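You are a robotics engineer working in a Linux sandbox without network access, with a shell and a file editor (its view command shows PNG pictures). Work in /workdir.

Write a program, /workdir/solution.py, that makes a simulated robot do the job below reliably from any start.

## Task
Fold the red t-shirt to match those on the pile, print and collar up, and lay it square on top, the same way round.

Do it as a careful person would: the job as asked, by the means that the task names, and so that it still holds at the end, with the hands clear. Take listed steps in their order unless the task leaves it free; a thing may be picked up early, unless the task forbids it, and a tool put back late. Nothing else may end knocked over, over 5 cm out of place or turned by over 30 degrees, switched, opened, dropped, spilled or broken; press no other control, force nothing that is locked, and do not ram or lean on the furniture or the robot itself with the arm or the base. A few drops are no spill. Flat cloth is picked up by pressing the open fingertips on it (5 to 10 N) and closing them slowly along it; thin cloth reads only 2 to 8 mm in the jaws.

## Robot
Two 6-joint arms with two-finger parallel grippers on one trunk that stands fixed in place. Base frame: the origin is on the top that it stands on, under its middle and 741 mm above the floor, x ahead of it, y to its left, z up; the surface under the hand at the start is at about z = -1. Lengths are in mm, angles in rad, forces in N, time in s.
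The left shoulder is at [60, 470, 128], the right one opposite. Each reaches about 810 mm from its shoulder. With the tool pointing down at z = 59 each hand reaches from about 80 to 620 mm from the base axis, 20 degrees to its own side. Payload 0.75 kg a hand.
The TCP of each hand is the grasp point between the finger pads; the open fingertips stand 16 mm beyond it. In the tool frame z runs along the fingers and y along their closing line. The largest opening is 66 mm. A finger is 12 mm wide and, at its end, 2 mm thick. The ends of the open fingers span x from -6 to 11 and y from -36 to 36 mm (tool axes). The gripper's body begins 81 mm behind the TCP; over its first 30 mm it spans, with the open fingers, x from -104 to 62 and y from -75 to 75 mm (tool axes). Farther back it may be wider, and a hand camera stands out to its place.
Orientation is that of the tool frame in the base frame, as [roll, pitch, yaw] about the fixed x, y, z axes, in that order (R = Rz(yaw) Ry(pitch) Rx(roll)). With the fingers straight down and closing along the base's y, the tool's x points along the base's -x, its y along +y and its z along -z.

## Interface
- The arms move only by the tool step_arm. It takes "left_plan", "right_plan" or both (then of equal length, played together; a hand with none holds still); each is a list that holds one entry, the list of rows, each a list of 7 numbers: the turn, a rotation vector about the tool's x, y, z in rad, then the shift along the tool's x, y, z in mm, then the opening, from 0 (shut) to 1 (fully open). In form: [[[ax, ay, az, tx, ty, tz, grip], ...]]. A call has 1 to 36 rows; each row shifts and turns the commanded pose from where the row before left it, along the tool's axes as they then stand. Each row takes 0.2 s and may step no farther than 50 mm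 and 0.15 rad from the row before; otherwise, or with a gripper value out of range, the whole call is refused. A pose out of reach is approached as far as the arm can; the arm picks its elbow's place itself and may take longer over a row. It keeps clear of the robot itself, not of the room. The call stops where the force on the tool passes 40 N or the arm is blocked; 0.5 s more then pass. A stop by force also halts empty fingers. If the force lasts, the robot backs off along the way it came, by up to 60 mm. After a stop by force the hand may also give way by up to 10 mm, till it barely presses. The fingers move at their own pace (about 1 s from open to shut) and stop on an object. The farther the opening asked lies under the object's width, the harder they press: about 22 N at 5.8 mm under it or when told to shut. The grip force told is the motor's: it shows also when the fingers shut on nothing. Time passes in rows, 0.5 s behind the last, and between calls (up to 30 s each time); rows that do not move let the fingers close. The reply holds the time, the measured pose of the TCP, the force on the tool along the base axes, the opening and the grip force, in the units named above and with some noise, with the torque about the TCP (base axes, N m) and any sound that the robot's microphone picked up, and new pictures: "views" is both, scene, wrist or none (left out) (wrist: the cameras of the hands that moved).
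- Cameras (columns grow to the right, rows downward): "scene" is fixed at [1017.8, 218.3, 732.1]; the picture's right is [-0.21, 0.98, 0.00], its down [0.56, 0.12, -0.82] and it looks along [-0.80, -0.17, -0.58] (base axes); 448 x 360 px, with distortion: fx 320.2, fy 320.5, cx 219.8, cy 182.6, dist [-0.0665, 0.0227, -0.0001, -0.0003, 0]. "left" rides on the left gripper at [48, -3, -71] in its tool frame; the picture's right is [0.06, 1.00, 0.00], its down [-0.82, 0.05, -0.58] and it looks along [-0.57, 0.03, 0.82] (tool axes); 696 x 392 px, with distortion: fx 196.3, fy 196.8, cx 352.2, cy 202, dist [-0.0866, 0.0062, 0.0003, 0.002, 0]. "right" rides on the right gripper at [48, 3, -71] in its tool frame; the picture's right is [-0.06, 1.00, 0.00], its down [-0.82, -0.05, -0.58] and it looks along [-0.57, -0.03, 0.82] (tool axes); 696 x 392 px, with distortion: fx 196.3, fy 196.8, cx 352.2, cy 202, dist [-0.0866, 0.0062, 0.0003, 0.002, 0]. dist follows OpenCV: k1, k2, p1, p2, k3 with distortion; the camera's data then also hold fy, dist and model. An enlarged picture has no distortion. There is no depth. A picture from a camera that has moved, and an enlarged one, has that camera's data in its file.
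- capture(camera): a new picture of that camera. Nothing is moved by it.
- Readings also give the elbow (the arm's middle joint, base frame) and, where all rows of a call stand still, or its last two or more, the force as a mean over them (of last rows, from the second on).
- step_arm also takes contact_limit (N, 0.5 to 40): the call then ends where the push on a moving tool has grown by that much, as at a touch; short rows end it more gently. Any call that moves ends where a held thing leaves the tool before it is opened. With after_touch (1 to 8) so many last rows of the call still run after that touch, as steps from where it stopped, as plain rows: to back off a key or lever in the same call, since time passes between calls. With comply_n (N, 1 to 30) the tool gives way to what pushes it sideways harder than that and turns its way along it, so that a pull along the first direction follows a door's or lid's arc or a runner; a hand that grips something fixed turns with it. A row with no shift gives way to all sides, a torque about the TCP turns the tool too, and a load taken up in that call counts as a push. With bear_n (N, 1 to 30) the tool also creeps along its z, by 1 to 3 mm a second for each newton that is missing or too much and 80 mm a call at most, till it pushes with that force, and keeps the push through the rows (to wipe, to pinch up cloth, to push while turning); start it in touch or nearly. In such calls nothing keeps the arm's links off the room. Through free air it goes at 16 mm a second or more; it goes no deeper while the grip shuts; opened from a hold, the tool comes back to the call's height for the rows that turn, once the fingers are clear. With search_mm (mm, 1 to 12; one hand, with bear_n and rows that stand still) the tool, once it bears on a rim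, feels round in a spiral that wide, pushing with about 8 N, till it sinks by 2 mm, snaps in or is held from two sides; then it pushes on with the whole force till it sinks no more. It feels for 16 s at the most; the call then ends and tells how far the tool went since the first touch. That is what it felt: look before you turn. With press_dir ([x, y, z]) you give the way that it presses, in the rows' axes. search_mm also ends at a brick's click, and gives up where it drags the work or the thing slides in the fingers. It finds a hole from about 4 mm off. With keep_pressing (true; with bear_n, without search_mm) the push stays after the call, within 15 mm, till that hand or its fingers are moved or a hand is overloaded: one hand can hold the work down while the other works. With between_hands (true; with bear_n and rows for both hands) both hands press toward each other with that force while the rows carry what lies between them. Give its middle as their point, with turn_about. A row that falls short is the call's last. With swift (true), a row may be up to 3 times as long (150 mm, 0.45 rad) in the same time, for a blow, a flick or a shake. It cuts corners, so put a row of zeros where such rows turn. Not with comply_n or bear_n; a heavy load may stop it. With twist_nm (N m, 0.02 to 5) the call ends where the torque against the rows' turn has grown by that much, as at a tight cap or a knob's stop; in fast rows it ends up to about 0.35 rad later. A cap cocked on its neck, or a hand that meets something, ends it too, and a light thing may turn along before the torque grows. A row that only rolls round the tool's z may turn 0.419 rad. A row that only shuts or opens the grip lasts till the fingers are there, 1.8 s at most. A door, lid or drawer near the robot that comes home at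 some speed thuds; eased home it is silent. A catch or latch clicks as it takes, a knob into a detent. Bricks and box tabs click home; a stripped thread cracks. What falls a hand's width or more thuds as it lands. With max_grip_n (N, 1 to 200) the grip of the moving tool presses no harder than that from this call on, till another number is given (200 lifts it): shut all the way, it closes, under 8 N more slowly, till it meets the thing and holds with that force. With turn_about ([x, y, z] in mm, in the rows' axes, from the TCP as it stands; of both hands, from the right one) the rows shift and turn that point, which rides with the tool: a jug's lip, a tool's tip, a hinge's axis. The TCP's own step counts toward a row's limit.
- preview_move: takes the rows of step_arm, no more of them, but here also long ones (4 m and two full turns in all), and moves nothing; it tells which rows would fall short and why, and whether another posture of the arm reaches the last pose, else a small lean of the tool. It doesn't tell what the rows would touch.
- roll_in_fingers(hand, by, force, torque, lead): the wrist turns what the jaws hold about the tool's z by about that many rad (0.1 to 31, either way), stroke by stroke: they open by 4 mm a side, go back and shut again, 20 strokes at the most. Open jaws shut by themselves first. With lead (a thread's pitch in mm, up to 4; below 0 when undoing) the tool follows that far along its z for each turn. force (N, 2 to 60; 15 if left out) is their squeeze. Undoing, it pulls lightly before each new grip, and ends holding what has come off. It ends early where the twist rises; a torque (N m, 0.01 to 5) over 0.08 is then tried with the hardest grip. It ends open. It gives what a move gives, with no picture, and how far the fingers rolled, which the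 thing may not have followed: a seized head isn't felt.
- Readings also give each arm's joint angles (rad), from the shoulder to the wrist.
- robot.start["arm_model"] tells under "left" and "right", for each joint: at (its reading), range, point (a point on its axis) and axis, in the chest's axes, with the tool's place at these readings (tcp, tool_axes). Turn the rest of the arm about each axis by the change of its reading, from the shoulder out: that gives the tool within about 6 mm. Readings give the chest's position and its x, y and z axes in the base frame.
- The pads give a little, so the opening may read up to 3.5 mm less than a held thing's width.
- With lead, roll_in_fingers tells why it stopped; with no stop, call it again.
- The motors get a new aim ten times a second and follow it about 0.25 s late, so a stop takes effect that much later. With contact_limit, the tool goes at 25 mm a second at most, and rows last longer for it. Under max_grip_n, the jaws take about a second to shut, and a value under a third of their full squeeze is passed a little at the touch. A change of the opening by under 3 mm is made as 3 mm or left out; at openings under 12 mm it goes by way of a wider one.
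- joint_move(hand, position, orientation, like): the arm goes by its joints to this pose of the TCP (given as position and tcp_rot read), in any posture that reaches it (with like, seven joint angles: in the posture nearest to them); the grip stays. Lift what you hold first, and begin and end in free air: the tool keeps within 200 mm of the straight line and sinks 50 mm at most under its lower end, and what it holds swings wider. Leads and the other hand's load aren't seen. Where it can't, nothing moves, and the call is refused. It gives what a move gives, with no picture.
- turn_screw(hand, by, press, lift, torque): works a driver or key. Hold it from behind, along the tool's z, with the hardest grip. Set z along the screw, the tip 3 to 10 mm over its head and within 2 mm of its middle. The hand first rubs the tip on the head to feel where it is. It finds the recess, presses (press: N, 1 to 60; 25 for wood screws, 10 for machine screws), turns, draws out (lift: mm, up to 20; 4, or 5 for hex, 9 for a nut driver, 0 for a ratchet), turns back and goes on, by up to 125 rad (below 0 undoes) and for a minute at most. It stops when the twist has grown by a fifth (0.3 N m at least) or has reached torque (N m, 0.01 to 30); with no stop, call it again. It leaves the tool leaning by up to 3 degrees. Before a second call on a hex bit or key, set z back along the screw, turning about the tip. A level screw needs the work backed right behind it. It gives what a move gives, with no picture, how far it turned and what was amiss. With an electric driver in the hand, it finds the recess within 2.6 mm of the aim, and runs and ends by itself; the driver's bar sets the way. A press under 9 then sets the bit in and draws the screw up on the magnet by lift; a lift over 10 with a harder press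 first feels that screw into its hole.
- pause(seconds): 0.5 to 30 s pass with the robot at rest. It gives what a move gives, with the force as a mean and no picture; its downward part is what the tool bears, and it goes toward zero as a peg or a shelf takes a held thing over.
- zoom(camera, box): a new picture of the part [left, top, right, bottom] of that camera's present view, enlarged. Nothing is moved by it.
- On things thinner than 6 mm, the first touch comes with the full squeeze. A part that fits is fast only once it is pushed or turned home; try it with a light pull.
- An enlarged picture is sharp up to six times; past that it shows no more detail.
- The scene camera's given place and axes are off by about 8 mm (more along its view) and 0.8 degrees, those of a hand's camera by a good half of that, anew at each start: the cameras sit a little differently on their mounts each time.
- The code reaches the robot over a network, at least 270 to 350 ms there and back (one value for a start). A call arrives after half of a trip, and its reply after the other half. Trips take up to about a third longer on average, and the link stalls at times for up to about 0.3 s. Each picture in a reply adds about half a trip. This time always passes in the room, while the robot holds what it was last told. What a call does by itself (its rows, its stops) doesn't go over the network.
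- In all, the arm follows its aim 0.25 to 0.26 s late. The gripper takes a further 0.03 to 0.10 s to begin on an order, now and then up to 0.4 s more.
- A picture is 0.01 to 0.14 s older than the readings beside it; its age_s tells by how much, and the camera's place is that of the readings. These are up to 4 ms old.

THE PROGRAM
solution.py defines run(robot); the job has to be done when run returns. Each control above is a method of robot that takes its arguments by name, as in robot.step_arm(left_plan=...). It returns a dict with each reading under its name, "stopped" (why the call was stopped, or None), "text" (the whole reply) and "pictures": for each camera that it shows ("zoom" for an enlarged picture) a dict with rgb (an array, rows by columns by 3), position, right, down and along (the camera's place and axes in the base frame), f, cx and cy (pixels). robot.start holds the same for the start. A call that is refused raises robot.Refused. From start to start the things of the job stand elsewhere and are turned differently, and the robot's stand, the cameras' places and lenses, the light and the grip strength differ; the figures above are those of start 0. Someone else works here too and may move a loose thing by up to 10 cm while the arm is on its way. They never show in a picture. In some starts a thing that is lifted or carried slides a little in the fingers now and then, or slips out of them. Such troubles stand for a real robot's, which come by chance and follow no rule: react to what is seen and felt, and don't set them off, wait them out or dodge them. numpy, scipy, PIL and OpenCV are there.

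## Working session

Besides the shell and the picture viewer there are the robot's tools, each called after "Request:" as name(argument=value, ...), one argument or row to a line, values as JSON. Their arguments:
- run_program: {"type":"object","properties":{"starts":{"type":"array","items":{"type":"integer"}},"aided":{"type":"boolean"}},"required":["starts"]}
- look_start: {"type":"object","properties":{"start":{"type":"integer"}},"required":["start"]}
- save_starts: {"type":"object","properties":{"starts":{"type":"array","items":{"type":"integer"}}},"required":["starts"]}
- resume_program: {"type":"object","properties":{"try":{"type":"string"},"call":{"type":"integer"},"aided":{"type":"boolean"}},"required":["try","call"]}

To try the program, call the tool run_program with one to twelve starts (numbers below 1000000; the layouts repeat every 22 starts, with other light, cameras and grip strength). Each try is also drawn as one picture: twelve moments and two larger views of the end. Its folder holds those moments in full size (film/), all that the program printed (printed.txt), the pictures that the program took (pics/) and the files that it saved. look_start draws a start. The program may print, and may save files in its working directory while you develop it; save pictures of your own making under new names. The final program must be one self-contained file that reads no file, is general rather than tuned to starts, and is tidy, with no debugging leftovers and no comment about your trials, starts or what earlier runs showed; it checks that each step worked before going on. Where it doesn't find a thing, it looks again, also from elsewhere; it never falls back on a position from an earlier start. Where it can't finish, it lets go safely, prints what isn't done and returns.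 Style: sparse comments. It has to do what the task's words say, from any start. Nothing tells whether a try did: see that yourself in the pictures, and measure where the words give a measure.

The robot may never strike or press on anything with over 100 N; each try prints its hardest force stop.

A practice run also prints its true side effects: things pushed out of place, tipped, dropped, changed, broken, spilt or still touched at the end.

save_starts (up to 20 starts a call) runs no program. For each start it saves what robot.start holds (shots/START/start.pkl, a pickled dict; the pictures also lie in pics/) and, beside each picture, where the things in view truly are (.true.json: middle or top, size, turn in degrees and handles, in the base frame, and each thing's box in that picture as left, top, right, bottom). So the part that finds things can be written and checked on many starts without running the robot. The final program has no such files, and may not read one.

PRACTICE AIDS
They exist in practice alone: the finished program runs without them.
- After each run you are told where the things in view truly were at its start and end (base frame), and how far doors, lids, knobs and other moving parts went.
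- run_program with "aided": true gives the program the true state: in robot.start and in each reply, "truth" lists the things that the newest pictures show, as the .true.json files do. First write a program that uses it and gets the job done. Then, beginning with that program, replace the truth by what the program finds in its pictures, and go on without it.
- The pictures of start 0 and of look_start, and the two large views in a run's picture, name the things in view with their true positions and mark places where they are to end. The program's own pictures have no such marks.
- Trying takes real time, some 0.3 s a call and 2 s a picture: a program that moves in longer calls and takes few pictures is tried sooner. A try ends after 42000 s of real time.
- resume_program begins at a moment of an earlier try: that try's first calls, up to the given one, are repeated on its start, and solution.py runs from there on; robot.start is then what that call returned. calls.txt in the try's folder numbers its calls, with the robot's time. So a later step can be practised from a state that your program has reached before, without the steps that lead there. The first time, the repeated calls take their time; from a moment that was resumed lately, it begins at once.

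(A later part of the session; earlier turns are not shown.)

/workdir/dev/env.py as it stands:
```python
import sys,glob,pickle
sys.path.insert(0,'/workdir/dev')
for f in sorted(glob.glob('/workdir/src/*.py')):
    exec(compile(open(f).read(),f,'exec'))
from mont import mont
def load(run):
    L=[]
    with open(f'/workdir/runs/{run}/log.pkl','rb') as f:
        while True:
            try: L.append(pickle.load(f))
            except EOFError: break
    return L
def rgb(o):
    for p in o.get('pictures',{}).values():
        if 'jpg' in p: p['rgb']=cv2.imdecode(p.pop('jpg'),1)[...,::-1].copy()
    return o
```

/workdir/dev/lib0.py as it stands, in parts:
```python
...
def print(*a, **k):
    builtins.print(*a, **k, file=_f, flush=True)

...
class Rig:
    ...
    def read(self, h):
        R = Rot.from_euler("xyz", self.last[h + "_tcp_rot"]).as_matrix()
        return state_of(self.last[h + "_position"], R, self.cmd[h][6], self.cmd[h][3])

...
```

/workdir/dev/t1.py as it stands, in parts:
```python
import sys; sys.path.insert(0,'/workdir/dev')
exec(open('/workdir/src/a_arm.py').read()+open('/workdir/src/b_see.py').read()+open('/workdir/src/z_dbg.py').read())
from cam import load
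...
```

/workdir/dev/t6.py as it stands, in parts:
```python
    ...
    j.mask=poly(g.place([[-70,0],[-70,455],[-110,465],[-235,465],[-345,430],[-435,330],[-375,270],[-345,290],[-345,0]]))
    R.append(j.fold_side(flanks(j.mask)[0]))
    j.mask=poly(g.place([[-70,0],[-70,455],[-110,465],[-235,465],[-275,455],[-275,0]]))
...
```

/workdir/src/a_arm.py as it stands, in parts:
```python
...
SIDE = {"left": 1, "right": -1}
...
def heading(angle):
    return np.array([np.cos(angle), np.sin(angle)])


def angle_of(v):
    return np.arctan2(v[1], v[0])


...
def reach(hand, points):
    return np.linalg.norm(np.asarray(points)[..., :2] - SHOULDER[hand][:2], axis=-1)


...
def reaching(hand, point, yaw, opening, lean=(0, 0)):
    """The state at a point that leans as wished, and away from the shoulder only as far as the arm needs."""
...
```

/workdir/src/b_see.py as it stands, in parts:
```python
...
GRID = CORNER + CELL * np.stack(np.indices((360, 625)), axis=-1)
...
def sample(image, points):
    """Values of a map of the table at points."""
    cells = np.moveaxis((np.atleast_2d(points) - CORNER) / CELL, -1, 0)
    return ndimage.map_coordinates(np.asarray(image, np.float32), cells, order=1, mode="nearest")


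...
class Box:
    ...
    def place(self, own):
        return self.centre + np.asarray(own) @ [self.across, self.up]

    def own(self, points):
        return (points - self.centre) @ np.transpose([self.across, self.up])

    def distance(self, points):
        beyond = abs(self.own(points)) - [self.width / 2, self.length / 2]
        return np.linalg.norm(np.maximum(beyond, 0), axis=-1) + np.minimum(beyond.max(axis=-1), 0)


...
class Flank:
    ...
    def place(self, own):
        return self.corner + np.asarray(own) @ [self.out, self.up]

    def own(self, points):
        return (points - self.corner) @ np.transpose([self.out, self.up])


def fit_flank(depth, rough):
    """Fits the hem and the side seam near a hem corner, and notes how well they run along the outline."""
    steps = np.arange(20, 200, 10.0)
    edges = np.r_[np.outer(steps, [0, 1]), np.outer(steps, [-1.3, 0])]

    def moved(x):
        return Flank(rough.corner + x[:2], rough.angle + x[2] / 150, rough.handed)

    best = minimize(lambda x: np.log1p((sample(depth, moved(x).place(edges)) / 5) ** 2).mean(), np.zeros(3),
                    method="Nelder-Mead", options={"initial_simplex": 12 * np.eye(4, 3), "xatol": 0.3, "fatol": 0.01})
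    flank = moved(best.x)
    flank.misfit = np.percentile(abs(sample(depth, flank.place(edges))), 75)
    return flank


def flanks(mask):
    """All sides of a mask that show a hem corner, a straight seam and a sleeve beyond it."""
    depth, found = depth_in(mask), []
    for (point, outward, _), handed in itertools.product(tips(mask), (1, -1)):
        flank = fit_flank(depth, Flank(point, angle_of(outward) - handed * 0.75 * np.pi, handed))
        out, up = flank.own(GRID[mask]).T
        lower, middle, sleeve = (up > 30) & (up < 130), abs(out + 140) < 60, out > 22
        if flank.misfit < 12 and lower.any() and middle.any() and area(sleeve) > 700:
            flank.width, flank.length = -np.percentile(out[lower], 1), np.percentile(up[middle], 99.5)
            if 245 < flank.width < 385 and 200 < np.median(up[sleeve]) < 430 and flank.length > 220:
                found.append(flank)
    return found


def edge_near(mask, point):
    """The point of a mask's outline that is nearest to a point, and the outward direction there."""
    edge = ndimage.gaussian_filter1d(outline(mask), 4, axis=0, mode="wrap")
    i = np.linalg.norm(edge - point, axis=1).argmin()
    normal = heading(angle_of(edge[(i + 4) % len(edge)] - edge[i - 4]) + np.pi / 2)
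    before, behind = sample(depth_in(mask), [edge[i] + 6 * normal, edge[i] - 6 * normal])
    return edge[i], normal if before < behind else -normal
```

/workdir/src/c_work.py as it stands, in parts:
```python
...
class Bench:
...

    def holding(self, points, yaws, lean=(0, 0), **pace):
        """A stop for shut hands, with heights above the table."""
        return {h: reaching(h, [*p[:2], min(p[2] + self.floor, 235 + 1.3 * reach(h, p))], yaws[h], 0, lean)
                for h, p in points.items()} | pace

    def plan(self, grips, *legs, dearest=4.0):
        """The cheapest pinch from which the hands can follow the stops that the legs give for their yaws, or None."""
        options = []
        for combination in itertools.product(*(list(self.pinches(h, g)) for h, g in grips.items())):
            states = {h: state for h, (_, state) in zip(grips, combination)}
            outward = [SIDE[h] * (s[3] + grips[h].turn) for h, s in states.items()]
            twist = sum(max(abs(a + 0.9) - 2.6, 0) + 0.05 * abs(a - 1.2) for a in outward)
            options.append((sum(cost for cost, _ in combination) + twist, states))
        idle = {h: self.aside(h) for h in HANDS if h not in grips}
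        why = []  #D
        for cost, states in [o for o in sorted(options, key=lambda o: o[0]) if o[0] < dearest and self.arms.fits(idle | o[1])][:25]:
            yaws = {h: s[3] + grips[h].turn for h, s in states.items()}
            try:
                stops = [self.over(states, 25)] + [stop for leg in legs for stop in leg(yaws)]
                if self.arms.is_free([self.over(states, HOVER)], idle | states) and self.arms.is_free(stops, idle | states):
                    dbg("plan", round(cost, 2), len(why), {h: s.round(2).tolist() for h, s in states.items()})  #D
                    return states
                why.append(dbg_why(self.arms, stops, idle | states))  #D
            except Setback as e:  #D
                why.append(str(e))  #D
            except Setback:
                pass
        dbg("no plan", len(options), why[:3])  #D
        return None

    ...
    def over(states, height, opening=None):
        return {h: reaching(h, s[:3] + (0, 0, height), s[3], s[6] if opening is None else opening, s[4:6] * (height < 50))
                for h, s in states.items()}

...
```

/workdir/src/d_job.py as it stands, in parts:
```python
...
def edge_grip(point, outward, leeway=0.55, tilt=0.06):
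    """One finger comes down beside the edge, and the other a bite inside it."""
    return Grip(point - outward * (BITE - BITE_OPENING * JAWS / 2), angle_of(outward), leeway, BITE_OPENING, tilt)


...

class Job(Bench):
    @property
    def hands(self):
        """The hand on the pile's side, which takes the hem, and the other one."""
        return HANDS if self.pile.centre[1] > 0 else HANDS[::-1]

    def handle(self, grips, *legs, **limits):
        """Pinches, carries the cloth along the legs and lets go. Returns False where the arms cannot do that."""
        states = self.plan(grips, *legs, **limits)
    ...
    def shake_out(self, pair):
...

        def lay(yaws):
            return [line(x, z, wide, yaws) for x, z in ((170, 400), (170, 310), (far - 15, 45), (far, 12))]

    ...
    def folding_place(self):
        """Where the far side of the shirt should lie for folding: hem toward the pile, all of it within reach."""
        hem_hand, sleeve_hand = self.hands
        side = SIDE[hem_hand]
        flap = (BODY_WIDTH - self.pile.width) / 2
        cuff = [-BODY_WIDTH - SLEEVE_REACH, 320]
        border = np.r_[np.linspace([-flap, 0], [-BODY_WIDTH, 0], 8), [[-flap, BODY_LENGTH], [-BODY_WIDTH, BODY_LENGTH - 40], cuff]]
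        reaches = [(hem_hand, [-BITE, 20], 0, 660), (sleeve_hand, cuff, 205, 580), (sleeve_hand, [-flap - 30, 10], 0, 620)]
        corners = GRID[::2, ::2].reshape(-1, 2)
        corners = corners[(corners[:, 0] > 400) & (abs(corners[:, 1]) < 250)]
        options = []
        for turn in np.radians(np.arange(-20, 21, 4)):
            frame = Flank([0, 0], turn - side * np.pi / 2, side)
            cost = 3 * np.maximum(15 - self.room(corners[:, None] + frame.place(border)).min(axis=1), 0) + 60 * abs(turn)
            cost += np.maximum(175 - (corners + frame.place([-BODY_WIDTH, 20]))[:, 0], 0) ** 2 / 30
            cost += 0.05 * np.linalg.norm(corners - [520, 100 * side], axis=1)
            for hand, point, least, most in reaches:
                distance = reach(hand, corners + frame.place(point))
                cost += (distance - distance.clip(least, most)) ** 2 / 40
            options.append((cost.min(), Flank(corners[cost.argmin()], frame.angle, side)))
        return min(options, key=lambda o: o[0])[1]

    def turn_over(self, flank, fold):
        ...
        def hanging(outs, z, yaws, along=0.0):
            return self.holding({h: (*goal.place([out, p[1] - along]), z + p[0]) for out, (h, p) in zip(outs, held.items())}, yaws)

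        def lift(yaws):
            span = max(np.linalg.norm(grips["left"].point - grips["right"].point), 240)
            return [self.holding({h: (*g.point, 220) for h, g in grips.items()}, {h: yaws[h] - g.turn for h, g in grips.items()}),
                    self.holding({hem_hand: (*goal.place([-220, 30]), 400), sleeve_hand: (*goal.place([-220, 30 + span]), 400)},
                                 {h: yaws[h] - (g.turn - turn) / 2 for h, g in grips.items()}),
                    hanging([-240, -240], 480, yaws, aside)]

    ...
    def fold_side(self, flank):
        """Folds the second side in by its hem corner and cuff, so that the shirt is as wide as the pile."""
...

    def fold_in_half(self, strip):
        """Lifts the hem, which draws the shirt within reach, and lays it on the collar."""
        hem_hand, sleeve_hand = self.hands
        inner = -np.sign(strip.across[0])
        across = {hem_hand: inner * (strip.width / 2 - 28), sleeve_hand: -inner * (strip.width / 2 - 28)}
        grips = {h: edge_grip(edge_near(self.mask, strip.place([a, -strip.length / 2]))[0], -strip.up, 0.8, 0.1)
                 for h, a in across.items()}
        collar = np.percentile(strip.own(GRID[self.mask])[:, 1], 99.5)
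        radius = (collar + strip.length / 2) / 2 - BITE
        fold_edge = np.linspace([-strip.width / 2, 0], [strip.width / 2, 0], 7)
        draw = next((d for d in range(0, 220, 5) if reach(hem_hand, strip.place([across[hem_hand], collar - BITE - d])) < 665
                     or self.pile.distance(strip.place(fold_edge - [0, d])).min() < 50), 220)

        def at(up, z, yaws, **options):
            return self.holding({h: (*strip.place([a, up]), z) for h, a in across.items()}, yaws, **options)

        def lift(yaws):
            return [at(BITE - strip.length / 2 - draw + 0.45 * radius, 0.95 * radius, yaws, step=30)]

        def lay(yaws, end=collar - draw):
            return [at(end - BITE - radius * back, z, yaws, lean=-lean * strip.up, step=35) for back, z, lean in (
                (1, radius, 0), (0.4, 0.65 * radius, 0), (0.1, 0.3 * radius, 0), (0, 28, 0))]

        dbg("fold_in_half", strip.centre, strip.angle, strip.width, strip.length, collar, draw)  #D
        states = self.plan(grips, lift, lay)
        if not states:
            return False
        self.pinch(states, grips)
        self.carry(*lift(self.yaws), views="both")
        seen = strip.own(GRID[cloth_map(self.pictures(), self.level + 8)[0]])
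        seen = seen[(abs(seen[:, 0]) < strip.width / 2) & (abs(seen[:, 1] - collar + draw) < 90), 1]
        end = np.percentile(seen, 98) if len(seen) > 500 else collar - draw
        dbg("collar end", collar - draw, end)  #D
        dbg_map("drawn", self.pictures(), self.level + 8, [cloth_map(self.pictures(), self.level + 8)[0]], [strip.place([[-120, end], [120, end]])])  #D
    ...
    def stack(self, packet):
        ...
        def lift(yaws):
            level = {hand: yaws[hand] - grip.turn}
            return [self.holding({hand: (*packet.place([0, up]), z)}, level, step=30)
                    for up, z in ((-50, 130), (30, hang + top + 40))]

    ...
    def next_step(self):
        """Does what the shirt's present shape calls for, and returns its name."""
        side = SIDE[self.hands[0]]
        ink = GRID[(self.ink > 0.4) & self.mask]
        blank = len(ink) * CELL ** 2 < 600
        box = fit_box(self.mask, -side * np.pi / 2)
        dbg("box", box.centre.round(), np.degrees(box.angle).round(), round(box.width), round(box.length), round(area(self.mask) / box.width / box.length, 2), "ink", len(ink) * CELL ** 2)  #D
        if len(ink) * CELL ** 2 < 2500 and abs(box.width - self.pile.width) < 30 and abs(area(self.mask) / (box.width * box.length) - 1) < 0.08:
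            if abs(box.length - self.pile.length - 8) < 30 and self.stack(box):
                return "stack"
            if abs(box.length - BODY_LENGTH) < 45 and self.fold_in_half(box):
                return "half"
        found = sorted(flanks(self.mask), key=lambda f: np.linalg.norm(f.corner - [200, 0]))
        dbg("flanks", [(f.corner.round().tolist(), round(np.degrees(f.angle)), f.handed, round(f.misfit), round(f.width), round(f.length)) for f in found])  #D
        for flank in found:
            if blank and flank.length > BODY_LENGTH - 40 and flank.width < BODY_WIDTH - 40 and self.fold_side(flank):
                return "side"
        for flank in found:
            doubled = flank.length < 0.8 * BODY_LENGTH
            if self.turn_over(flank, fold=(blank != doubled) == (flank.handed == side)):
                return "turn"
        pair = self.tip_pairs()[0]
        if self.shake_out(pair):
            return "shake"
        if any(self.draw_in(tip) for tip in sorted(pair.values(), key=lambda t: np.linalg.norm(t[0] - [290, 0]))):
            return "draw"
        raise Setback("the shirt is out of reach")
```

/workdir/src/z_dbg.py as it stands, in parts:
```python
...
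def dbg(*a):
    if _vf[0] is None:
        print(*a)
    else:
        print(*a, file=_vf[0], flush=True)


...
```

```bash
cd /workdir && python3 - <<'E'
p='src/d_job.py'; s=open(p).read()
old=s[s.index('    def fold_in_half('):s.index('        dbg("fold_in_half"')]
new='''    def fold_in_half(self, strip):
        """Lifts the hem, which draws the shirt within reach, and lays it on the collar."""
        inner, inset = -np.sign(strip.across[0]), 27.0
        grips = {}
        for h, way in zip(self.hands, (inner, -inner)):
            edge = edge_near(self.mask, strip.place([way * strip.width / 2, inset - strip.length / 2]))[0]
            grips[h] = edge_grip(edge, way * strip.across, 0.3, 0.1)
            grips[h].turn = -way * 0.85 * np.pi
        across = {h: strip.own(g.point)[0] for h, g in grips.items()}
        collar = np.percentile(strip.own(GRID[self.mask])[:, 1], 99.5)
        radius = (collar + strip.length / 2) / 2 - inset
        fold_edge = np.linspace([-strip.width / 2, 0], [strip.width / 2, 0], 7)
        draw = next((d for d in range(0, 240, 5) if self.pile.distance(strip.place(fold_edge - [0, d])).min() < 45
                     or max(reach(h, strip.place([a, collar - inset - d])) for h, a in across.items()) < 700), 240)

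        def at(up, z, turned, yaws, **pace):
            return self.holding({h: (*strip.place([0.93 * a, up]), z) for h, a in across.items()}, partly(yaws, grips, turned), **pace)

        def lift(yaws):
            return [at(inset - strip.length / 2 - draw + 0.45 * radius, 0.95 * radius, 0.4, yaws, step=30)]

        def lay(yaws, end=collar - draw):
            return [at(end - inset - radius * back, z, turned, yaws, step=35) for back, z, turned in (
                (1, radius, 0.5), (0.4, 0.65 * radius, 0.7), (0.1, 0.3 * radius, 0.9), (0, 28, 1))]

'''
s=s.replace(old,new)
s=s.replace('''class Job(Bench):''','''def partly(yaws, grips, share):
    """The hands' yaws when they have made only a share of their turns."""
    return {h: yaws[h] - (1 - share) * grip.turn for h, grip in grips.items()}


class Job(Bench):''')
s=s.replace("{h: yaws[h] - g.turn for h, g in grips.items()})","partly(yaws, grips, 0))")
s=s.replace('''            level = {hand: yaws[hand] - grip.turn}
''','').replace("z)}, level, step=30)","z)}, partly(yaws, {hand: grip}, 0), step=30)")
s=s.replace("(sleeve_hand, [-flap - 30, 10], 0, 620)","(sleeve_hand, [-flap - 10, 27], 0, 640)")
open(p,'w').write(s)
p='src/c_work.py'; s=open(p).read()
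s=s.replace('dbg("plan", round(cost, 2), len(why),','dbg("plan", round(cost, 2), len(why), why[:1],')
open(p,'w').write(s)
E
cat > /tmp/b.py <<'E'
import numpy as np
from scipy.stats import theilslopes
r=np.arange(30,415.,10); print(theilslopes(list(-275+0*r+np.random.rand(len(r))),r,method='joint')[:2])
E
python3 /tmp/b.py; python3 dev/t6.py 16 114 14 2>&1 | cut -c1-420
```

```text
(np.float64(-0.00021549166972446903), np.float64(-274.4500600213277))
===== 114 [318. 112.]
shake_out -260 480
no plan 0 []
turn_over True [525. -35.] -98.0 80 {'left': np.float64(-1.71), 'right': np.float64(0.69)}
plan 0.55 1 ["stop 2 each other {'left': [224.1, -84.4, 255.0, -0.4, 0.1, -0.4], 'right': [389.4, -111.5, 255.0, 0.6, 0.1, 0.1]}"] {'left': [202.54, -98.09, -3.57, 0.0, 0.0, -0.06, 0.65], 'right': [422.14, -67.84, -3.57, 0.48, 0.03, -0.05, 0.65]}
fold_side {'left': array([ 1.87022298, 22.52085904]), 'right': array([111.35636924, 341.11314144])} {'left': np.float64(-215.39384160774603), 'right': np.float64(-14.011908052325907)}
no plan 0 []
fold_in_half [ 321.79444594 -241.00556635] -1.710422666954443 206.82313835096852 466.43390903630547 230.27278737456717 205
plan 1.27 5 ["stop 2 each other {'left': [269.7, 3.2, 198.6, 0.2, 0.0, -0.1], 'right': [438.5, -20.5, 198.6, -0.4, 0.2, 0.3]}"] {'left': [259.39, -23.99, -3.57, -1.71, 0.1, -0.01, 0.65], 'right': [440.96, -48.55, -3.57, -1.71, -0.1, 0.01, 0.65]}
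collar end 25.272787374567173 25.272787374567173
stack [ 333.12406735 -158.13163616] -1.710422666954443 208.26834565869683 230.8839072017934 1.6050936324188818
plan 0.01 0 [] {'left': [346.96, -59.66, -3.57, -0.14, -0.03, -0.2, 1.0]}
##### 114 [False, True, False, True, True] 68.4 1
===== 14 [225. 198.]
shake_out -220 455
plan 0.16 0 [] {'left': [194.48, -89.49, -7.59, -1.35, 0.0, 0.0, 0.9], 'right': [322.88, -221.11, -7.59, -0.2, 0.0, -0.0, 0.9]}
turn_over True [515.   5.] -94.0 70 {'left': np.float64(-1.64), 'right': np.float64(0.76)}
plan 0.82 6 ["stop 2 each other {'left': [195.4, -50.6, 240.1, -0.3, 0.1, -0.2], 'right': [378.6, -61.9, 240.1, 0.7, 0.1, 0.2]}"] {'left': [177.54, -58.09, -7.59, 0.0, 0.0, -0.06, 0.65], 'right': [397.14, -27.84, -7.59, 0.22, 0.01, -0.06, 0.65]}
fold_side {'left': array([ 1.32086306, 22.87144587]), 'right': array([119.11172018, 338.25132393])} {'left': np.float64(-220.36614458258703), 'right': np.float64(-12.819969293752138)}
no plan 0 []
fold_in_half [ 326.54015483 -214.15934485] -1.6406094968746698 206.66097415630114 466.91667369620177 230.5606902073964 205
plan 1.75 9 ["stop 2 each other {'left': [259.0, 54.0, 192.3, 0.3, 0.0, -0.0], 'right': [429.9, 42.1, 192.3, -0.4, 0.3, 0.4]}"] {'left': [248.7, -0.75, -7.59, -1.38, 0.1, 0.02, 0.65], 'right': [432.42, -14.28, -7.59, -1.64, -0.09, 0.16, 0.65]}
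collar end 25.56069020739639 25.56069020739639
stack [ 332.5  -131.25] -1.6406094968746698 208.04697740942584 230.49216854027188 1.100164708119415
plan 0.01 0 [] {'left': [339.42, -32.25, -7.59, -0.07, -0.01, -0.2, 1.0]}
##### 14 [True, True, False, True, True] 88.9 2
===== 16 [351. 289.]
shake_out -220 500
plan 0.94 0 [] {'left': [401.52, -84.98, -3.69, 1.52, -0.02, -0.45, 0.9], 'right': [466.28, -255.8, -3.69, -0.63, 0.0, -0.0, 0.9]}
turn_over True [520.  75.] -90.0 30 {'left': np.float64(-1.57), 'right': np.float64(0.83)}
plan 0.92 8 ["stop 2 each other {'left': [235.5, -40.9, 246.3, -0.3, 0.1, -0.3], 'right': [418.5, -55.7, 246.3, 0.7, 0.2, 0.3]}"] {'left': [222.54, -58.09, -3.69, 0.52, 0.03, -0.05, 0.65], 'right': [442.14, -27.84, -3.69, 0.74, 0.08, -0.01, 0.65]}
fold_side {'left': array([ 1.97676265, 23.62144684]), 'right': array([113.91776047, 341.08860565])} {'left': np.float64(-216.69009972513643), 'right': np.float64(-13.164987647071825)}
no plan 20 []
fold_in_half [ 347.5 -157.5] -1.5707963267948966 207.5 467.5 230.0 160
no plan 25 ["stop 2 each other {'left': [262.0, 60.7, 196.1, 0.4, 0.0, 0.0], 'right': [433.0, 60.7, 196.1, -0.4, 0.3, 0.5]}", "stop 2 each other {'left': [262.0, 60.7, 196.1, 0.4, 0.0, 0.0], 'right': [433.0, 60.7, 196.1, -0.6, 0.3, 0.5]}", "stop 2 each other {'left': [262.0, 88.9, 193.5, 0.2, 0.0, 0.0], 'right': [433.0, 88.9, 193.5, -0.4, 0.4, 0.6]}"]
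##### 16 [True, True, False, False, False] 44.5 2
```

```bash
cd /workdir && python3 - <<'E'
p='src/c_work.py'; s=open(p).read()
s=s.replace('''    def holding(self, points, yaws, lean=(0, 0), **pace):''','''    def holding(self, points, yaws, lean=(0, 0), **pace):''')
s=s.replace('''        return {h: reaching(h, [*p[:2], min(p[2] + self.floor, 235 + 1.3 * reach(h, p))], yaws[h], 0, lean)
''','''        leans = lean if isinstance(lean, dict) else dict.fromkeys(points, lean)
        return {h: reaching(h, [*p[:2], min(p[2] + self.floor, 235 + 1.3 * reach(h, p))], yaws[h], 0, leans[h])
''')
open(p,'w').write(s)
p='src/d_job.py'; s=open(p).read()
s=s.replace('''            return self.holding({h: (*strip.place([0.93 * a, up]), z) for h, a in across.items()}, partly(yaws, grips, turned), **pace)
''','''            points = {h: (*strip.place([0.9 * a, up]), z) for h, a in across.items()}
            leans = {h: -0.2 * np.sign(a) * strip.across - [0, 0.25 * SIDE[h]] for h, a in across.items()}
            return self.holding(points, partly(yaws, grips, turned), leans, **pace)
''')
old=s[s.index('''        def lift(yaws):
            span = max'''):s.index('''        def lay(yaws):
            return [hanging''')]
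new='''        def turning(share, z, yaws):
            line = grips[sleeve_hand].point - grips[hem_hand].point
            middle = (1 - share) * (grips[hem_hand].point + line / 2) + share * goal.place([-220, 190 - aside])
            half = heading(angle_of(line) + share * turn) * np.interp(share, [0, 1], [np.linalg.norm(line), 310]) / 2
            return self.holding({hem_hand: (*middle - half, z), sleeve_hand: (*middle + half, z)}, partly(yaws, grips, share))

        def lift(yaws):
            return [turning(0, 180, yaws), turning(0.35, 330, yaws), turning(0.7, 420, yaws), hanging([-240, -240], 480, yaws, aside)]

'''
s=s.replace(old,new)
open(p,'w').write(s)
p='dev/t6.py'; s=open(p).read()
s=s.replace("    R.append(j.fold_side(flanks(j.mask)[0]))","    print([(g.own(f.corner).round(),f.angle,f.handed,f.misfit,f.width,f.length) for f in flanks(j.mask)])\n    R.append(j.fold_side(max(flanks(j.mask),key=lambda f:f.length)))")
open(p,'w').write(s)
E
python3 dev/t6.py 16 114 14 2>&1 | cut -c1-420
```

```text
===== 114 [318. 112.]
shake_out -260 480
no plan 0 []
turn_over True [525. -35.] -98.0 80 {'left': np.float64(-1.71), 'right': np.float64(0.69)}
plan 0.28 0 [] {'left': [202.54, -98.09, -3.57, 0.0, 0.0, -0.06, 0.65], 'right': [422.14, -67.84, -3.57, 0.74, 0.04, -0.04, 0.65]}
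[(array([-439.,  353.]), np.float64(0.862264245280737), 1, np.float32(10.104803), np.float64(350.7562548215082), np.float64(482.0403462007235)), (array([-347.,   -1.]), np.float64(4.5744170229657755), -1, np.float32(0.7689456), np.float64(274.7836713266013), np.float64(464.17357348510245)), (array([-440.,  353.]), np.float64(0.8576740775238816), 1, np.float32(9.935005), np.float64(350.5817149183648), np.float64(482.3
fold_side {'left': array([ 1.26476849, 22.23618555]), 'right': array([112.24175612, 340.38106578])} {'left': np.float64(-216.29141396056718), 'right': np.float64(-13.745838458201604)}
no plan 0 []
fold_in_half [ 321.79444594 -241.00556635] -1.710422666954443 206.82313835096852 466.43390903630547 230.27278737456717 205
plan 0.23 0 [] {'left': [259.39, -23.99, -3.57, 1.43, 0.1, -0.01, 0.65], 'right': [440.96, -48.55, -3.57, -1.71, -0.1, 0.01, 0.65]}
collar end 25.272787374567173 25.272787374567173
stack [ 332.4966986  -168.12453602] -1.710422666954443 207.02384287623244 231.07127633398244 1.6050936324188818
plan 0.01 0 [] {'left': [346.35, -69.56, -3.57, -0.14, -0.03, -0.2, 1.0]}
##### 114 [False, True, False, True, True] 67.5 1
===== 14 [225. 198.]
shake_out -220 455
plan 0.16 0 [] {'left': [194.48, -89.49, -7.59, -1.35, 0.0, 0.0, 0.9], 'right': [322.88, -221.11, -7.59, -0.2, 0.0, -0.0, 0.9]}
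turn_over True [515.   5.] -94.0 70 {'left': np.float64(-1.64), 'right': np.float64(0.76)}
plan 0.28 0 [] {'left': [177.54, -58.09, -7.59, 0.0, 0.0, -0.06, 0.65], 'right': [397.14, -27.84, -7.59, 0.74, 0.04, -0.04, 0.65]}
[(array([-440.,  351.]), np.float64(0.9060651242711906), 1, np.float32(10.016998), np.float64(348.46380921004237), np.float64(483.8435794758944)), (array([-347.,   -2.]), np.float64(4.643178445810388), -1, np.float32(0.8180635), np.float64(275.0793302713376), np.float64(464.6313752203152)), (array([-440.,  351.]), np.float64(0.9065535668094729), 1, np.float32(10.027431), np.float64(348.35813531843877), np.float64(483
fold_side {'left': array([ 1.32086306, 22.87144587]), 'right': array([119.11172018, 338.25132393])} {'left': np.float64(-220.36614458258703), 'right': np.float64(-12.819969293752138)}
no plan 0 []
fold_in_half [ 326.54015483 -214.15934485] -1.6406094968746698 206.66097415630114 466.91667369620177 230.5606902073964 205
plan 1.17 3 ['hover'] {'left': [248.7, -0.75, -7.59, 1.5, 0.1, -0.01, 0.65], 'right': [432.42, -14.28, -7.59, -1.38, -0.14, 0.18, 0.65]}
collar end 25.56069020739639 25.56069020739639
stack [ 331.875 -141.25 ] -1.6406094968746698 206.80002234660105 230.57936413245204 1.100164708119415
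plan 0.01 0 [] {'left': [338.8, -42.2, -7.59, -0.07, -0.01, -0.2, 1.0]}
##### 14 [True, True, False, True, True] 89.0 1
===== 16 [351. 289.]
shake_out -220 500
plan 0.94 0 [] {'left': [401.52, -84.98, -3.69, 1.52, -0.02, -0.45, 0.9], 'right': [466.28, -255.8, -3.69, -0.63, 0.0, -0.0, 0.9]}
turn_over True [520.  75.] -90.0 30 {'left': np.float64(-1.57), 'right': np.float64(0.83)}
plan 0.38 0 [] {'left': [222.54, -58.09, -3.69, 0.0, 0.0, -0.06, 0.65], 'right': [442.14, -27.84, -3.69, 0.74, 0.08, -0.01, 0.65]}
[(array([-438.,  353.]), np.float64(0.9956526049107853), 1, np.float32(10.620865), np.float64(349.72105863256627), np.float64(482.6320483426481)), (array([-346.,   -1.]), np.float64(4.713168302726011), -1, np.float32(0.09099704), np.float64(273.8773748198006), np.float64(463.8009318985217)), (array([-438.,  353.]), np.float64(0.9949278311886185), 1, np.float32(10.579985), np.float64(349.7298480161212), np.float64(482
fold_side {'left': array([ 1.97676265, 23.62144684]), 'right': array([113.91776047, 341.08860565])} {'left': np.float64(-216.69009972513643), 'right': np.float64(-13.164987647071825)}
no plan 20 []
fold_in_half [ 347.5 -157.5] -1.5707963267948966 207.5 467.5 230.0 160
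plan 2.38 7 ['hover'] {'left': [255.57, 49.98, -3.69, -1.31, 0.1, 0.03, 0.65], 'right': [439.43, 49.98, -3.69, -1.57, -0.1, 0.5, 0.65]}
collar end 70.0 70.0
stack [ 347.5  -128.75] -1.5707963267948966 207.5 230.0 1.1239737434832344
plan 0.0 0 [] {'left': [347.5, -29.75, -3.69, 0.0, -0.0, -0.2, 1.0]}
##### 16 [True, True, False, True, True] 87.9 1
```

```bash
cd /workdir && python3 - <<'E'
p='src/c_work.py'; s=open(p).read()
s=s.replace("s[4:6] * (height < 50))","s[4:6])")
open(p,'w').write(s)
p='src/b_see.py'; s=open(p).read()
s=s.replace("flank.misfit = np.percentile(abs(sample(depth, flank.place(edges))), 75)","flank.misfit = np.percentile(abs(sample(depth, flank.place(edges))).reshape(2, -1), 80, axis=1).max()")
s=s.replace("flank.misfit < 12","flank.misfit < 14")
open(p,'w').write(s)
p='src/d_job.py'; s=open(p).read()
s=s.replace("[-flap - 10, 27], 0, 640)","[-flap - 10, 27], 0, 625)")
open(p,'w').write(s)
E
sed -i '/g.own(f.corner)/d' dev/t6.py; python3 dev/t6.py 2>&1 | grep -A1 -E "^fold_|####|^stack" | grep -v -E "^--|====" | cut -c1-330
```

```text
fold_side {'left': array([ 1.97676265, 23.62144684]), 'right': array([113.91776047, 341.08860565])} {'left': np.float64(-216.10018710220749), 'right': np.float64(-12.575075024142876)}
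no plan 0 []
fold_in_half [ 347.5 -177.5] -1.5707963267948966 207.5 467.5 230.0 180
plan 1.03 0 [] {'left': [255.57, 29.98, -3.28, 1.57, 0.1, 0.0, 0.65], 'right': [439.43, 29.98, -3.28, -1.57, -0.1, 0.4, 0.65]}
stack [ 347.5  -128.75] -1.5707963267948966 207.5 230.0 1.386607293248721
plan 0.01 0 [] {'left': [347.5, -29.75, -3.28, 0.0, -0.0, -0.2, 1.0]}
##### 110 [False, True, False, True, True] 63.4 1
fold_side {'right': array([ 1.60784533, 22.77156926]), 'left': array([115.94068519, 339.67069072])} {'right': np.float64(-220.01283956748023), 'left': np.float64(-12.85869585262077)}
no plan 0 []
fold_in_half [347.5 177.5] 1.5707963267948966 207.5 467.5 230.0 180
plan 1.03 0 [] {'right': [255.57, -29.98, -5.39, -1.57, 0.1, 0.0, 0.65], 'left': [439.43, -29.98, -5.39, 1.57, -0.1, -0.4, 0.65]}
stack [347.5  128.75] 1.5707963267948966 207.5 230.0 1.7422239915510431
plan 0.15 0 [] {'right': [347.5, 29.75, -5.39, -0.0, 0.0, 0.2, 1.0]}
##### 111 [True, True, True, False, True, True] 101.6 2
fold_side {'left': array([ 1.97676265, 23.62144684]), 'right': array([113.91776047, 341.08860565])} {'left': np.float64(-223.30492912239967), 'right': np.float64(-19.77981704433506)}
no plan 0 []
fold_in_half [ 347.5 -177.5] -1.5707963267948966 207.5 467.5 230.0 180
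plan 1.03 0 [] {'left': [255.57, 29.98, -5.67, 1.57, 0.1, 0.0, 0.65], 'right': [439.43, 29.98, -5.67, -1.57, -0.1, 0.4, 0.65]}
stack [ 347.5  -128.75] -1.5707963267948966 207.5 230.0 1.9385388978094236
plan 0.12 0 [] {'left': [347.5, -29.75, -5.67, -3.14, -0.0, -0.2, 1.0]}
##### 113 [True, True, False, True, True] 83.7 1
fold_side {'left': array([ 1.26476849, 22.23618555]), 'right': array([112.24175612, 340.38106578])} {'left': np.float64(-216.29141396056718), 'right': np.float64(-13.745838458201604)}
no plan 0 []
fold_in_half [ 321.79444594 -241.00556635] -1.710422666954443 206.82313835096852 466.43390903630547 230.27278737456717 205
plan 0.23 0 [] {'left': [259.39, -23.99, -3.57, 1.43, 0.1, -0.01, 0.65], 'right': [440.96, -48.55, -3.57, -1.71, -0.1, 0.01, 0.65]}
stack [ 332.4966986  -168.12453602] -1.710422666954443 207.02384287623244 231.07127633398244 1.6050936324188818
plan 0.01 0 [] {'left': [346.35, -69.56, -3.57, -0.14, -0.03, -0.2, 1.0]}
##### 114 [False, True, False, True, True] 60.8 1
fold_side {'left': array([ 1.97676265, 23.62144684]), 'right': array([113.91776047, 341.08860565])} {'left': np.float64(-216.18504526021775), 'right': np.float64(-12.65993318215314)}
no plan 0 []
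fold_in_half [ 347.5 -177.5] -1.5707963267948966 207.5 467.5 230.0 180
plan 1.03 0 [] {'left': [255.57, 29.98, -6.09, 1.57, 0.1, 0.0, 0.65], 'right': [439.43, 29.98, -6.09, -1.57, -0.1, 0.4, 0.65]}
stack [ 347.5  -128.75] -1.5707963267948966 207.5 230.0 2.0333348899684927
plan 0.12 0 [] {'left': [347.5, -29.75, -6.09, -3.14, -0.0, -0.2, 1.0]}
##### 116 [True, True, False, True, True] 82.7 1
fold_side {'left': array([ 1.97676265, 23.62144684]), 'right': array([113.91776047, 341.08860565])} {'left': np.float64(-218.92030704413025), 'right': np.float64(-15.395194966065645)}
no plan 0 []
fold_in_half [ 347.5 -177.5] -1.5707963267948966 207.5 467.5 230.0 180
plan 1.03 0 [] {'left': [255.57, 29.98, -7.36, 1.57, 0.1, 0.0, 0.65], 'right': [439.43, 29.98, -7.36, -1.57, -0.1, 0.4, 0.65]}
stack [ 347.5  -128.75] -1.5707963267948966 207.5 230.0 1.8435724100864324
plan 0.12 0 [] {'left': [347.5, -29.75, -7.36, -3.14, -0.0, -0.2, 1.0]}
##### 117 [True, True, False, True, True] 81.7 1
fold_side {'right': array([ 1.60784533, 22.77156926]), 'left': array([115.94068519, 339.67069072])} {'right': np.float64(-219.2827241857891), 'left': np.float64(-12.128580470929649)}
no plan 0 []
fold_in_half [347.5 177.5] 1.5707963267948966 207.5 467.5 230.0 180
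plan 1.03 0 [] {'right': [255.57, -29.98, -3.2, -1.57, 0.1, 0.0, 0.65], 'left': [439.43, -29.98, -3.2, 1.57, -0.1, -0.4, 0.65]}
stack [347.5  128.75] 1.5707963267948966 207.5 230.0 1.3053721267802754
plan 0.13 0 [] {'right': [347.5, 29.75, -3.2, -0.0, 0.0, 0.2, 1.0]}
##### 119 [True, True, True, False, True, True] 101.8 2
fold_side {'left': array([ 1.97676265, 23.62144684]), 'right': array([113.91776047, 341.08860565])} {'left': np.float64(-216.64079796915954), 'right': np.float64(-13.115685891094927)}
no plan 0 []
fold_in_half [ 347.5 -177.5] -1.5707963267948966 207.5 467.5 230.0 180
plan 1.03 0 [] {'left': [255.57, 29.98, -4.89, 1.57, 0.1, 0.0, 0.65], 'right': [439.43, 29.98, -4.89, -1.57, -0.1, 0.4, 0.65]}
stack [ 347.5  -128.75] -1.5707963267948966 207.5 230.0 1.5632618755734633
plan 0.02 0 [] {'left': [347.5, -29.75, -4.89, 0.0, -0.0, -0.2, 1.0]}
##### 121 [True, True, False, True, True] 83.5 1
fold_side {'left': array([ 1.97676265, 23.62144684]), 'right': array([113.91776047, 341.08860565])} {'left': np.float64(-212.0248392984368), 'right': np.float64(-8.499727220372193)}
no plan 0 []
fold_in_half [ 347.5 -177.5] -1.5707963267948966 207.5 467.5 230.0 180
plan 1.03 0 [] {'left': [255.57, 29.98, -1.61, 1.57, 0.1, 0.0, 0.65], 'right': [439.43, 29.98, -1.61, -1.57, -0.1, 0.4, 0.65]}
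stack [ 347.5  -128.75] -1.5707963267948966 207.5 230.0 1.491190788945735
plan 0.01 0 [] {'left': [347.5, -29.75, -1.61, 0.0, -0.0, -0.2, 1.0]}
##### 122 [True, True, False, True, True] 82.3 1
fold_side {'right': array([ 1.60784533, 22.77156926]), 'left': array([115.94068519, 339.67069072])} {'right': np.float64(-222.25549094574777), 'left': np.float64(-15.101347230888308)}
no plan 0 []
fold_in_half [377.5 192.5] 1.5707963267948966 207.5 467.5 230.0 205
plan 1.13 0 [] {'right': [285.57, -14.98, -1.38, -1.57, 0.1, 0.0, 0.65], 'left': [469.43, -14.98, -1.38, 1.57, -0.1, -0.45, 0.65]}
stack [377.5  118.75] 1.5707963267948966 207.5 230.0 0.9980914137698935
plan 0.11 0 [] {'right': [377.5, 19.75, -1.38, -0.0, 0.0, 0.2, 1.0]}
##### 123 [True, True, True, False, True, True] 101.2 2
fold_side {'left': array([ 1.97676265, 23.62144684]), 'right': array([113.91776047, 341.08860565])} {'left': np.float64(-216.46578209583038), 'right': np.float64(-12.940670017765768)}
no plan 0 []
fold_in_half [ 347.5 -177.5] -1.5707963267948966 207.5 467.5 230.0 180
plan 1.03 0 [] {'left': [255.57, 29.98, -4.31, 1.57, 0.1, 0.0, 0.65], 'right': [439.43, 29.98, -4.31, -1.57, -0.1, 0.4, 0.65]}
stack [ 347.5  -128.75] -1.5707963267948966 207.5 230.0 1.8294297189268809
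plan 0.13 0 [] {'left': [347.5, -29.75, -4.31, -3.14, -0.0, -0.2, 1.0]}
##### 128 [False, True, False, True, True] 64.4 1
fold_side {'left': array([ 1.97676265, 23.62144684]), 'right': array([113.91776047, 341.08860565])} {'left': np.float64(-216.88017119706163), 'right': np.float64(-13.355059118996962)}
no plan 0 []
fold_in_half [ 387.5 -202.5] -1.5707963267948966 207.5 467.5 230.0 220
plan 1.13 0 [] {'left': [295.57, 4.98, -5.63, 1.57, 0.1, 0.0, 0.65], 'right': [479.43, 4.98, -5.63, -1.57, -0.1, 0.45, 0.65]}
stack [ 387.5  -113.75] -1.5707963267948966 207.5 230.0 2.0567422618181954
plan 0.11 0 [] {'left': [387.5, -14.75, -5.63, -3.14, -0.0, -0.2, 1.0]}
##### 129 [True, True, False, True, True] 82.7 1
fold_side {'left': array([ 1.32086306, 22.87144587]), 'right': array([119.11172018, 338.25132393])} {'left': np.float64(-220.36614458258703), 'right': np.float64(-12.819969293752138)}
no plan 0 []
fold_in_half [ 326.54015483 -214.15934485] -1.6406094968746698 206.66097415630114 466.91667369620177 230.5606902073964 205
plan 0.53 0 [] {'left': [248.7, -0.75, -7.59, 1.5, 0.1, -0.01, 0.65], 'right': [432.42, -14.28, -7.59, -1.64, -0.09, 0.16, 0.65]}
stack [ 331.875 -141.25 ] -1.6406094968746698 206.80002234660105 230.57936413245204 1.100164708119415
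plan 0.01 0 [] {'left': [338.8, -42.2, -7.59, -0.07, -0.01, -0.2, 1.0]}
##### 14 [True, True, False, True, True] 82.7 1
fold_side {'left': array([ 1.97676265, 23.62144684]), 'right': array([113.91776047, 341.08860565])} {'left': np.float64(-216.69009972513643), 'right': np.float64(-13.164987647071825)}
no plan 0 []
fold_in_half [ 347.5 -177.5] -1.5707963267948966 207.5 467.5 230.0 180
plan 1.03 0 [] {'left': [255.57, 29.98, -3.69, 1.57, 0.1, 0.0, 0.65], 'right': [439.43, 29.98, -3.69, -1.57, -0.1, 0.4, 0.65]}
stack [ 347.5  -128.75] -1.5707963267948966 207.5 230.0 1.1239737434832344
plan 0.0 0 [] {'left': [347.5, -29.75, -3.69, 0.0, -0.0, -0.2, 1.0]}
##### 16 [True, True, False, True, True] 82.1 1
fold_side {'left': array([ 1.97676265, 23.62144684]), 'right': array([113.91776047, 341.08860565])} {'left': np.float64(-216.61926473632207), 'right': np.float64(-13.094152658257457)}
no plan 0 []
fold_in_half [ 347.5 -177.5] -1.5707963267948966 207.5 467.5 230.0 180
plan 1.03 0 [] {'left': [255.57, 29.98, -2.63, 1.57, 0.1, 0.0, 0.65], 'right': [439.43, 29.98, -2.63, -1.57, -0.1, 0.4, 0.65]}
stack [ 347.5  -128.75] -1.5707963267948966 207.5 230.0 1.6725061426951626
plan 0.02 0 [] {'left': [347.5, -29.75, -2.63, 0.0, -0.0, -0.2, 1.0]}
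##### 5 [True, True, False, True, True] 82.1 1
fold_side {'left': array([ 1.97676265, 23.62144684]), 'right': array([113.91776047, 341.08860565])} {'left': np.float64(-215.00943586599496), 'right': np.float64(-11.48432378793035)}
no plan 0 []
fold_in_half [ 347.5 -177.5] -1.5707963267948966 207.5 467.5 230.0 180
plan 1.03 0 [] {'left': [255.57, 29.98, -2.85, 1.57, 0.1, 0.0, 0.65], 'right': [439.43, 29.98, -2.85, -1.57, -0.1, 0.4, 0.65]}
stack [ 347.5  -128.75] -1.5707963267948966 207.5 230.0 1.1414868714685742
plan 0.0 0 [] {'left': [347.5, -29.75, -2.85, 0.0, -0.0, -0.2, 1.0]}
##### 61 [True, True, False, True, True] 81.7 1
```

```bash
cd /workdir && sed -i 's/flank.misfit < 14/flank.misfit < 9/' src/b_see.py && sed -i 's/key=lambda f: np.linalg.norm(f.corner - \[200, 0\]))/key=lambda f: np.linalg.norm(f.corner - [200, 0]) + 20 * f.misfit)/' src/d_job.py && python3 dev/t6.py 2>&1 | grep -A1 -E "^fold_side|####" | grep -v -E "^--|====" | cut -c1-330
```

```text
fold_side {'left': array([-1.43216488, 23.70262094]), 'right': array([ 88.84775872, 333.24514573])} {'left': np.float64(-68.3119310789258), 'right': np.float64(-68.07069769818753)}
plan 0.16 0 [] {'left': [185.59, 32.47, -3.28, 1.57, 0.06, 0.0, 0.65], 'right': [95.55, -277.14, -3.28, 1.57, 0.06, 0.0, 0.65]}
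##### 110 [False, True, True, True, True] 78.0 1
fold_side {'right': array([-1.16333009, 23.82437839]), 'left': array([ 88.72774012, 330.99670103])} {'right': np.float64(-68.81420029480063), 'left': np.float64(-68.96332075673394)}
plan 0.16 0 [] {'right': [185.59, -32.45, -5.39, -1.57, 0.06, 0.0, 0.65], 'left': [95.55, 274.67, -5.39, -1.57, 0.06, 0.0, 0.65]}
##### 111 [True, True, True, True, True, True] 119.9 2
fold_side {'left': array([-1.43216488, 23.70262094]), 'right': array([ 88.84775872, 333.24514573])} {'left': np.float64(-75.51667309911798), 'right': np.float64(-75.27543971837972)}
plan 0.16 0 [] {'left': [185.59, 32.47, -5.67, 1.57, 0.06, 0.0, 0.65], 'right': [95.55, -277.14, -5.67, 1.57, 0.06, 0.0, 0.65]}
##### 113 [True, True, True, True, True] 98.5 1
fold_side {'left': array([-1.28142446, 24.27181047]), 'right': array([ 89.41194425, 330.4782347 ])} {'left': np.float64(-69.11682899794533), 'right': np.float64(-69.10629756686745)}
plan 0.14 0 [] {'left': [189.78, -11.49, -3.57, 1.43, 0.06, -0.01, 0.65], 'right': [57.83, -302.32, -3.57, 1.43, 0.06, -0.01, 0.65]}
##### 114 [False, True, True, True, True] 76.2 1
fold_side {'left': array([-1.43216488, 23.70262094]), 'right': array([ 88.84775872, 333.24514573])} {'left': np.float64(-68.39678923693606), 'right': np.float64(-68.1555558561978)}
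plan 0.16 0 [] {'left': [185.59, 32.47, -6.09, 1.57, 0.06, 0.0, 0.65], 'right': [95.55, -277.14, -6.09, 1.57, 0.06, 0.0, 0.65]}
##### 116 [True, True, True, True, True] 97.3 1
fold_side {'left': array([-1.43216488, 23.70262094]), 'right': array([ 88.84775872, 333.24514573])} {'left': np.float64(-71.13205102084856), 'right': np.float64(-70.8908176401103)}
plan 0.16 0 [] {'left': [185.59, 32.47, -7.36, 1.57, 0.06, 0.0, 0.65], 'right': [95.55, -277.14, -7.36, 1.57, 0.06, 0.0, 0.65]}
##### 117 [True, True, True, True, True] 96.5 1
fold_side {'right': array([-1.16333009, 23.82437839]), 'left': array([ 88.72774012, 330.99670103])} {'right': np.float64(-68.0840849131095), 'left': np.float64(-68.23320537504281)}
plan 0.16 0 [] {'right': [185.59, -32.45, -3.2, -1.57, 0.06, 0.0, 0.65], 'left': [95.55, 274.67, -3.2, -1.57, 0.06, 0.0, 0.65]}
##### 119 [True, True, True, True, True, True] 120.1 2
fold_side {'left': array([-1.43216488, 23.70262094]), 'right': array([ 88.84775872, 333.24514573])} {'left': np.float64(-68.85254194587785), 'right': np.float64(-68.61130856513958)}
plan 0.16 0 [] {'left': [185.59, 32.47, -4.89, 1.57, 0.06, 0.0, 0.65], 'right': [95.55, -277.14, -4.89, 1.57, 0.06, 0.0, 0.65]}
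##### 121 [True, True, True, True, True] 98.1 1
fold_side {'left': array([-1.43216488, 23.70262094]), 'right': array([ 88.84775872, 333.24514573])} {'left': np.float64(-64.23658327515511), 'right': np.float64(-63.99534989441685)}
plan 0.16 0 [] {'left': [185.59, 32.47, -1.61, 1.57, 0.06, 0.0, 0.65], 'right': [95.55, -277.14, -1.61, 1.57, 0.06, 0.0, 0.65]}
##### 122 [True, True, True, True, True] 96.7 1
fold_side {'right': array([-1.16333009, 23.82437839]), 'left': array([ 88.72774012, 330.99670103])} {'right': np.float64(-71.05685167306817), 'left': np.float64(-71.20597213500147)}
plan 0.04 0 [] {'right': [215.59, -17.45, -1.38, -1.57, 0.06, 0.0, 0.65], 'left': [125.55, 289.67, -1.38, 1.57, 0.06, 0.0, 0.65]}
##### 123 [True, True, True, True, True, True] 112.9 2
fold_side {'left': array([-1.43216488, 23.70262094]), 'right': array([ 88.84775872, 333.24514573])} {'left': np.float64(-68.67752607254869), 'right': np.float64(-68.43629269181042)}
plan 0.16 0 [] {'left': [185.59, 32.47, -4.31, 1.57, 0.06, 0.0, 0.65], 'right': [95.55, -277.14, -4.31, 1.57, 0.06, 0.0, 0.65]}
##### 128 [False, True, True, True, True] 79.0 1
fold_side {'left': array([-1.43216488, 23.70262094]), 'right': array([ 88.84775872, 333.24514573])} {'left': np.float64(-69.09191517377988), 'right': np.float64(-68.85068179304162)}
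plan 0.04 0 [] {'left': [225.59, 7.47, -5.63, 1.57, 0.06, 0.0, 0.65], 'right': [135.55, -302.14, -5.63, -1.57, 0.06, 0.0, 0.65]}
##### 129 [True, True, True, True, True] 94.2 1
fold_side {'left': array([-1.14962012, 23.38576569]), 'right': array([ 88.59001494, 333.20300277])} {'left': np.float64(-69.9286469063905), 'right': np.float64(-69.2773270589501)}
plan 0.15 0 [] {'left': [178.95, 6.73, -7.59, 1.5, 0.06, -0.0, 0.65], 'right': [68.0, -296.14, -7.59, 1.5, 0.06, -0.0, 0.65]}
##### 14 [True, True, True, True, True] 97.5 1
fold_side {'left': array([-1.43216488, 23.70262094]), 'right': array([ 88.84775872, 333.24514573])} {'left': np.float64(-68.90184370185474), 'right': np.float64(-68.66061032111648)}
plan 0.16 0 [] {'left': [185.59, 32.47, -3.69, 1.57, 0.06, 0.0, 0.65], 'right': [95.55, -277.14, -3.69, 1.57, 0.06, 0.0, 0.65]}
##### 16 [True, True, True, True, True] 96.8 1
fold_side {'left': array([-1.43216488, 23.70262094]), 'right': array([ 88.84775872, 333.24514573])} {'left': np.float64(-68.83100871304038), 'right': np.float64(-68.58977533230211)}
plan 0.16 0 [] {'left': [185.59, 32.47, -2.63, 1.57, 0.06, 0.0, 0.65], 'right': [95.55, -277.14, -2.63, 1.57, 0.06, 0.0, 0.65]}
##### 5 [True, True, True, True, True] 96.8 1
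fold_side {'left': array([-1.43216488, 23.70262094]), 'right': array([ 88.84775872, 333.24514573])} {'left': np.float64(-67.22117984271327), 'right': np.float64(-66.979946461975)}
plan 0.16 0 [] {'left': [185.59, 32.47, -2.85, 1.57, 0.06, 0.0, 0.65], 'right': [95.55, -277.14, -2.85, 1.57, 0.06, 0.0, 0.65]}
##### 61 [True, True, True, True, True] 96.3 1
```

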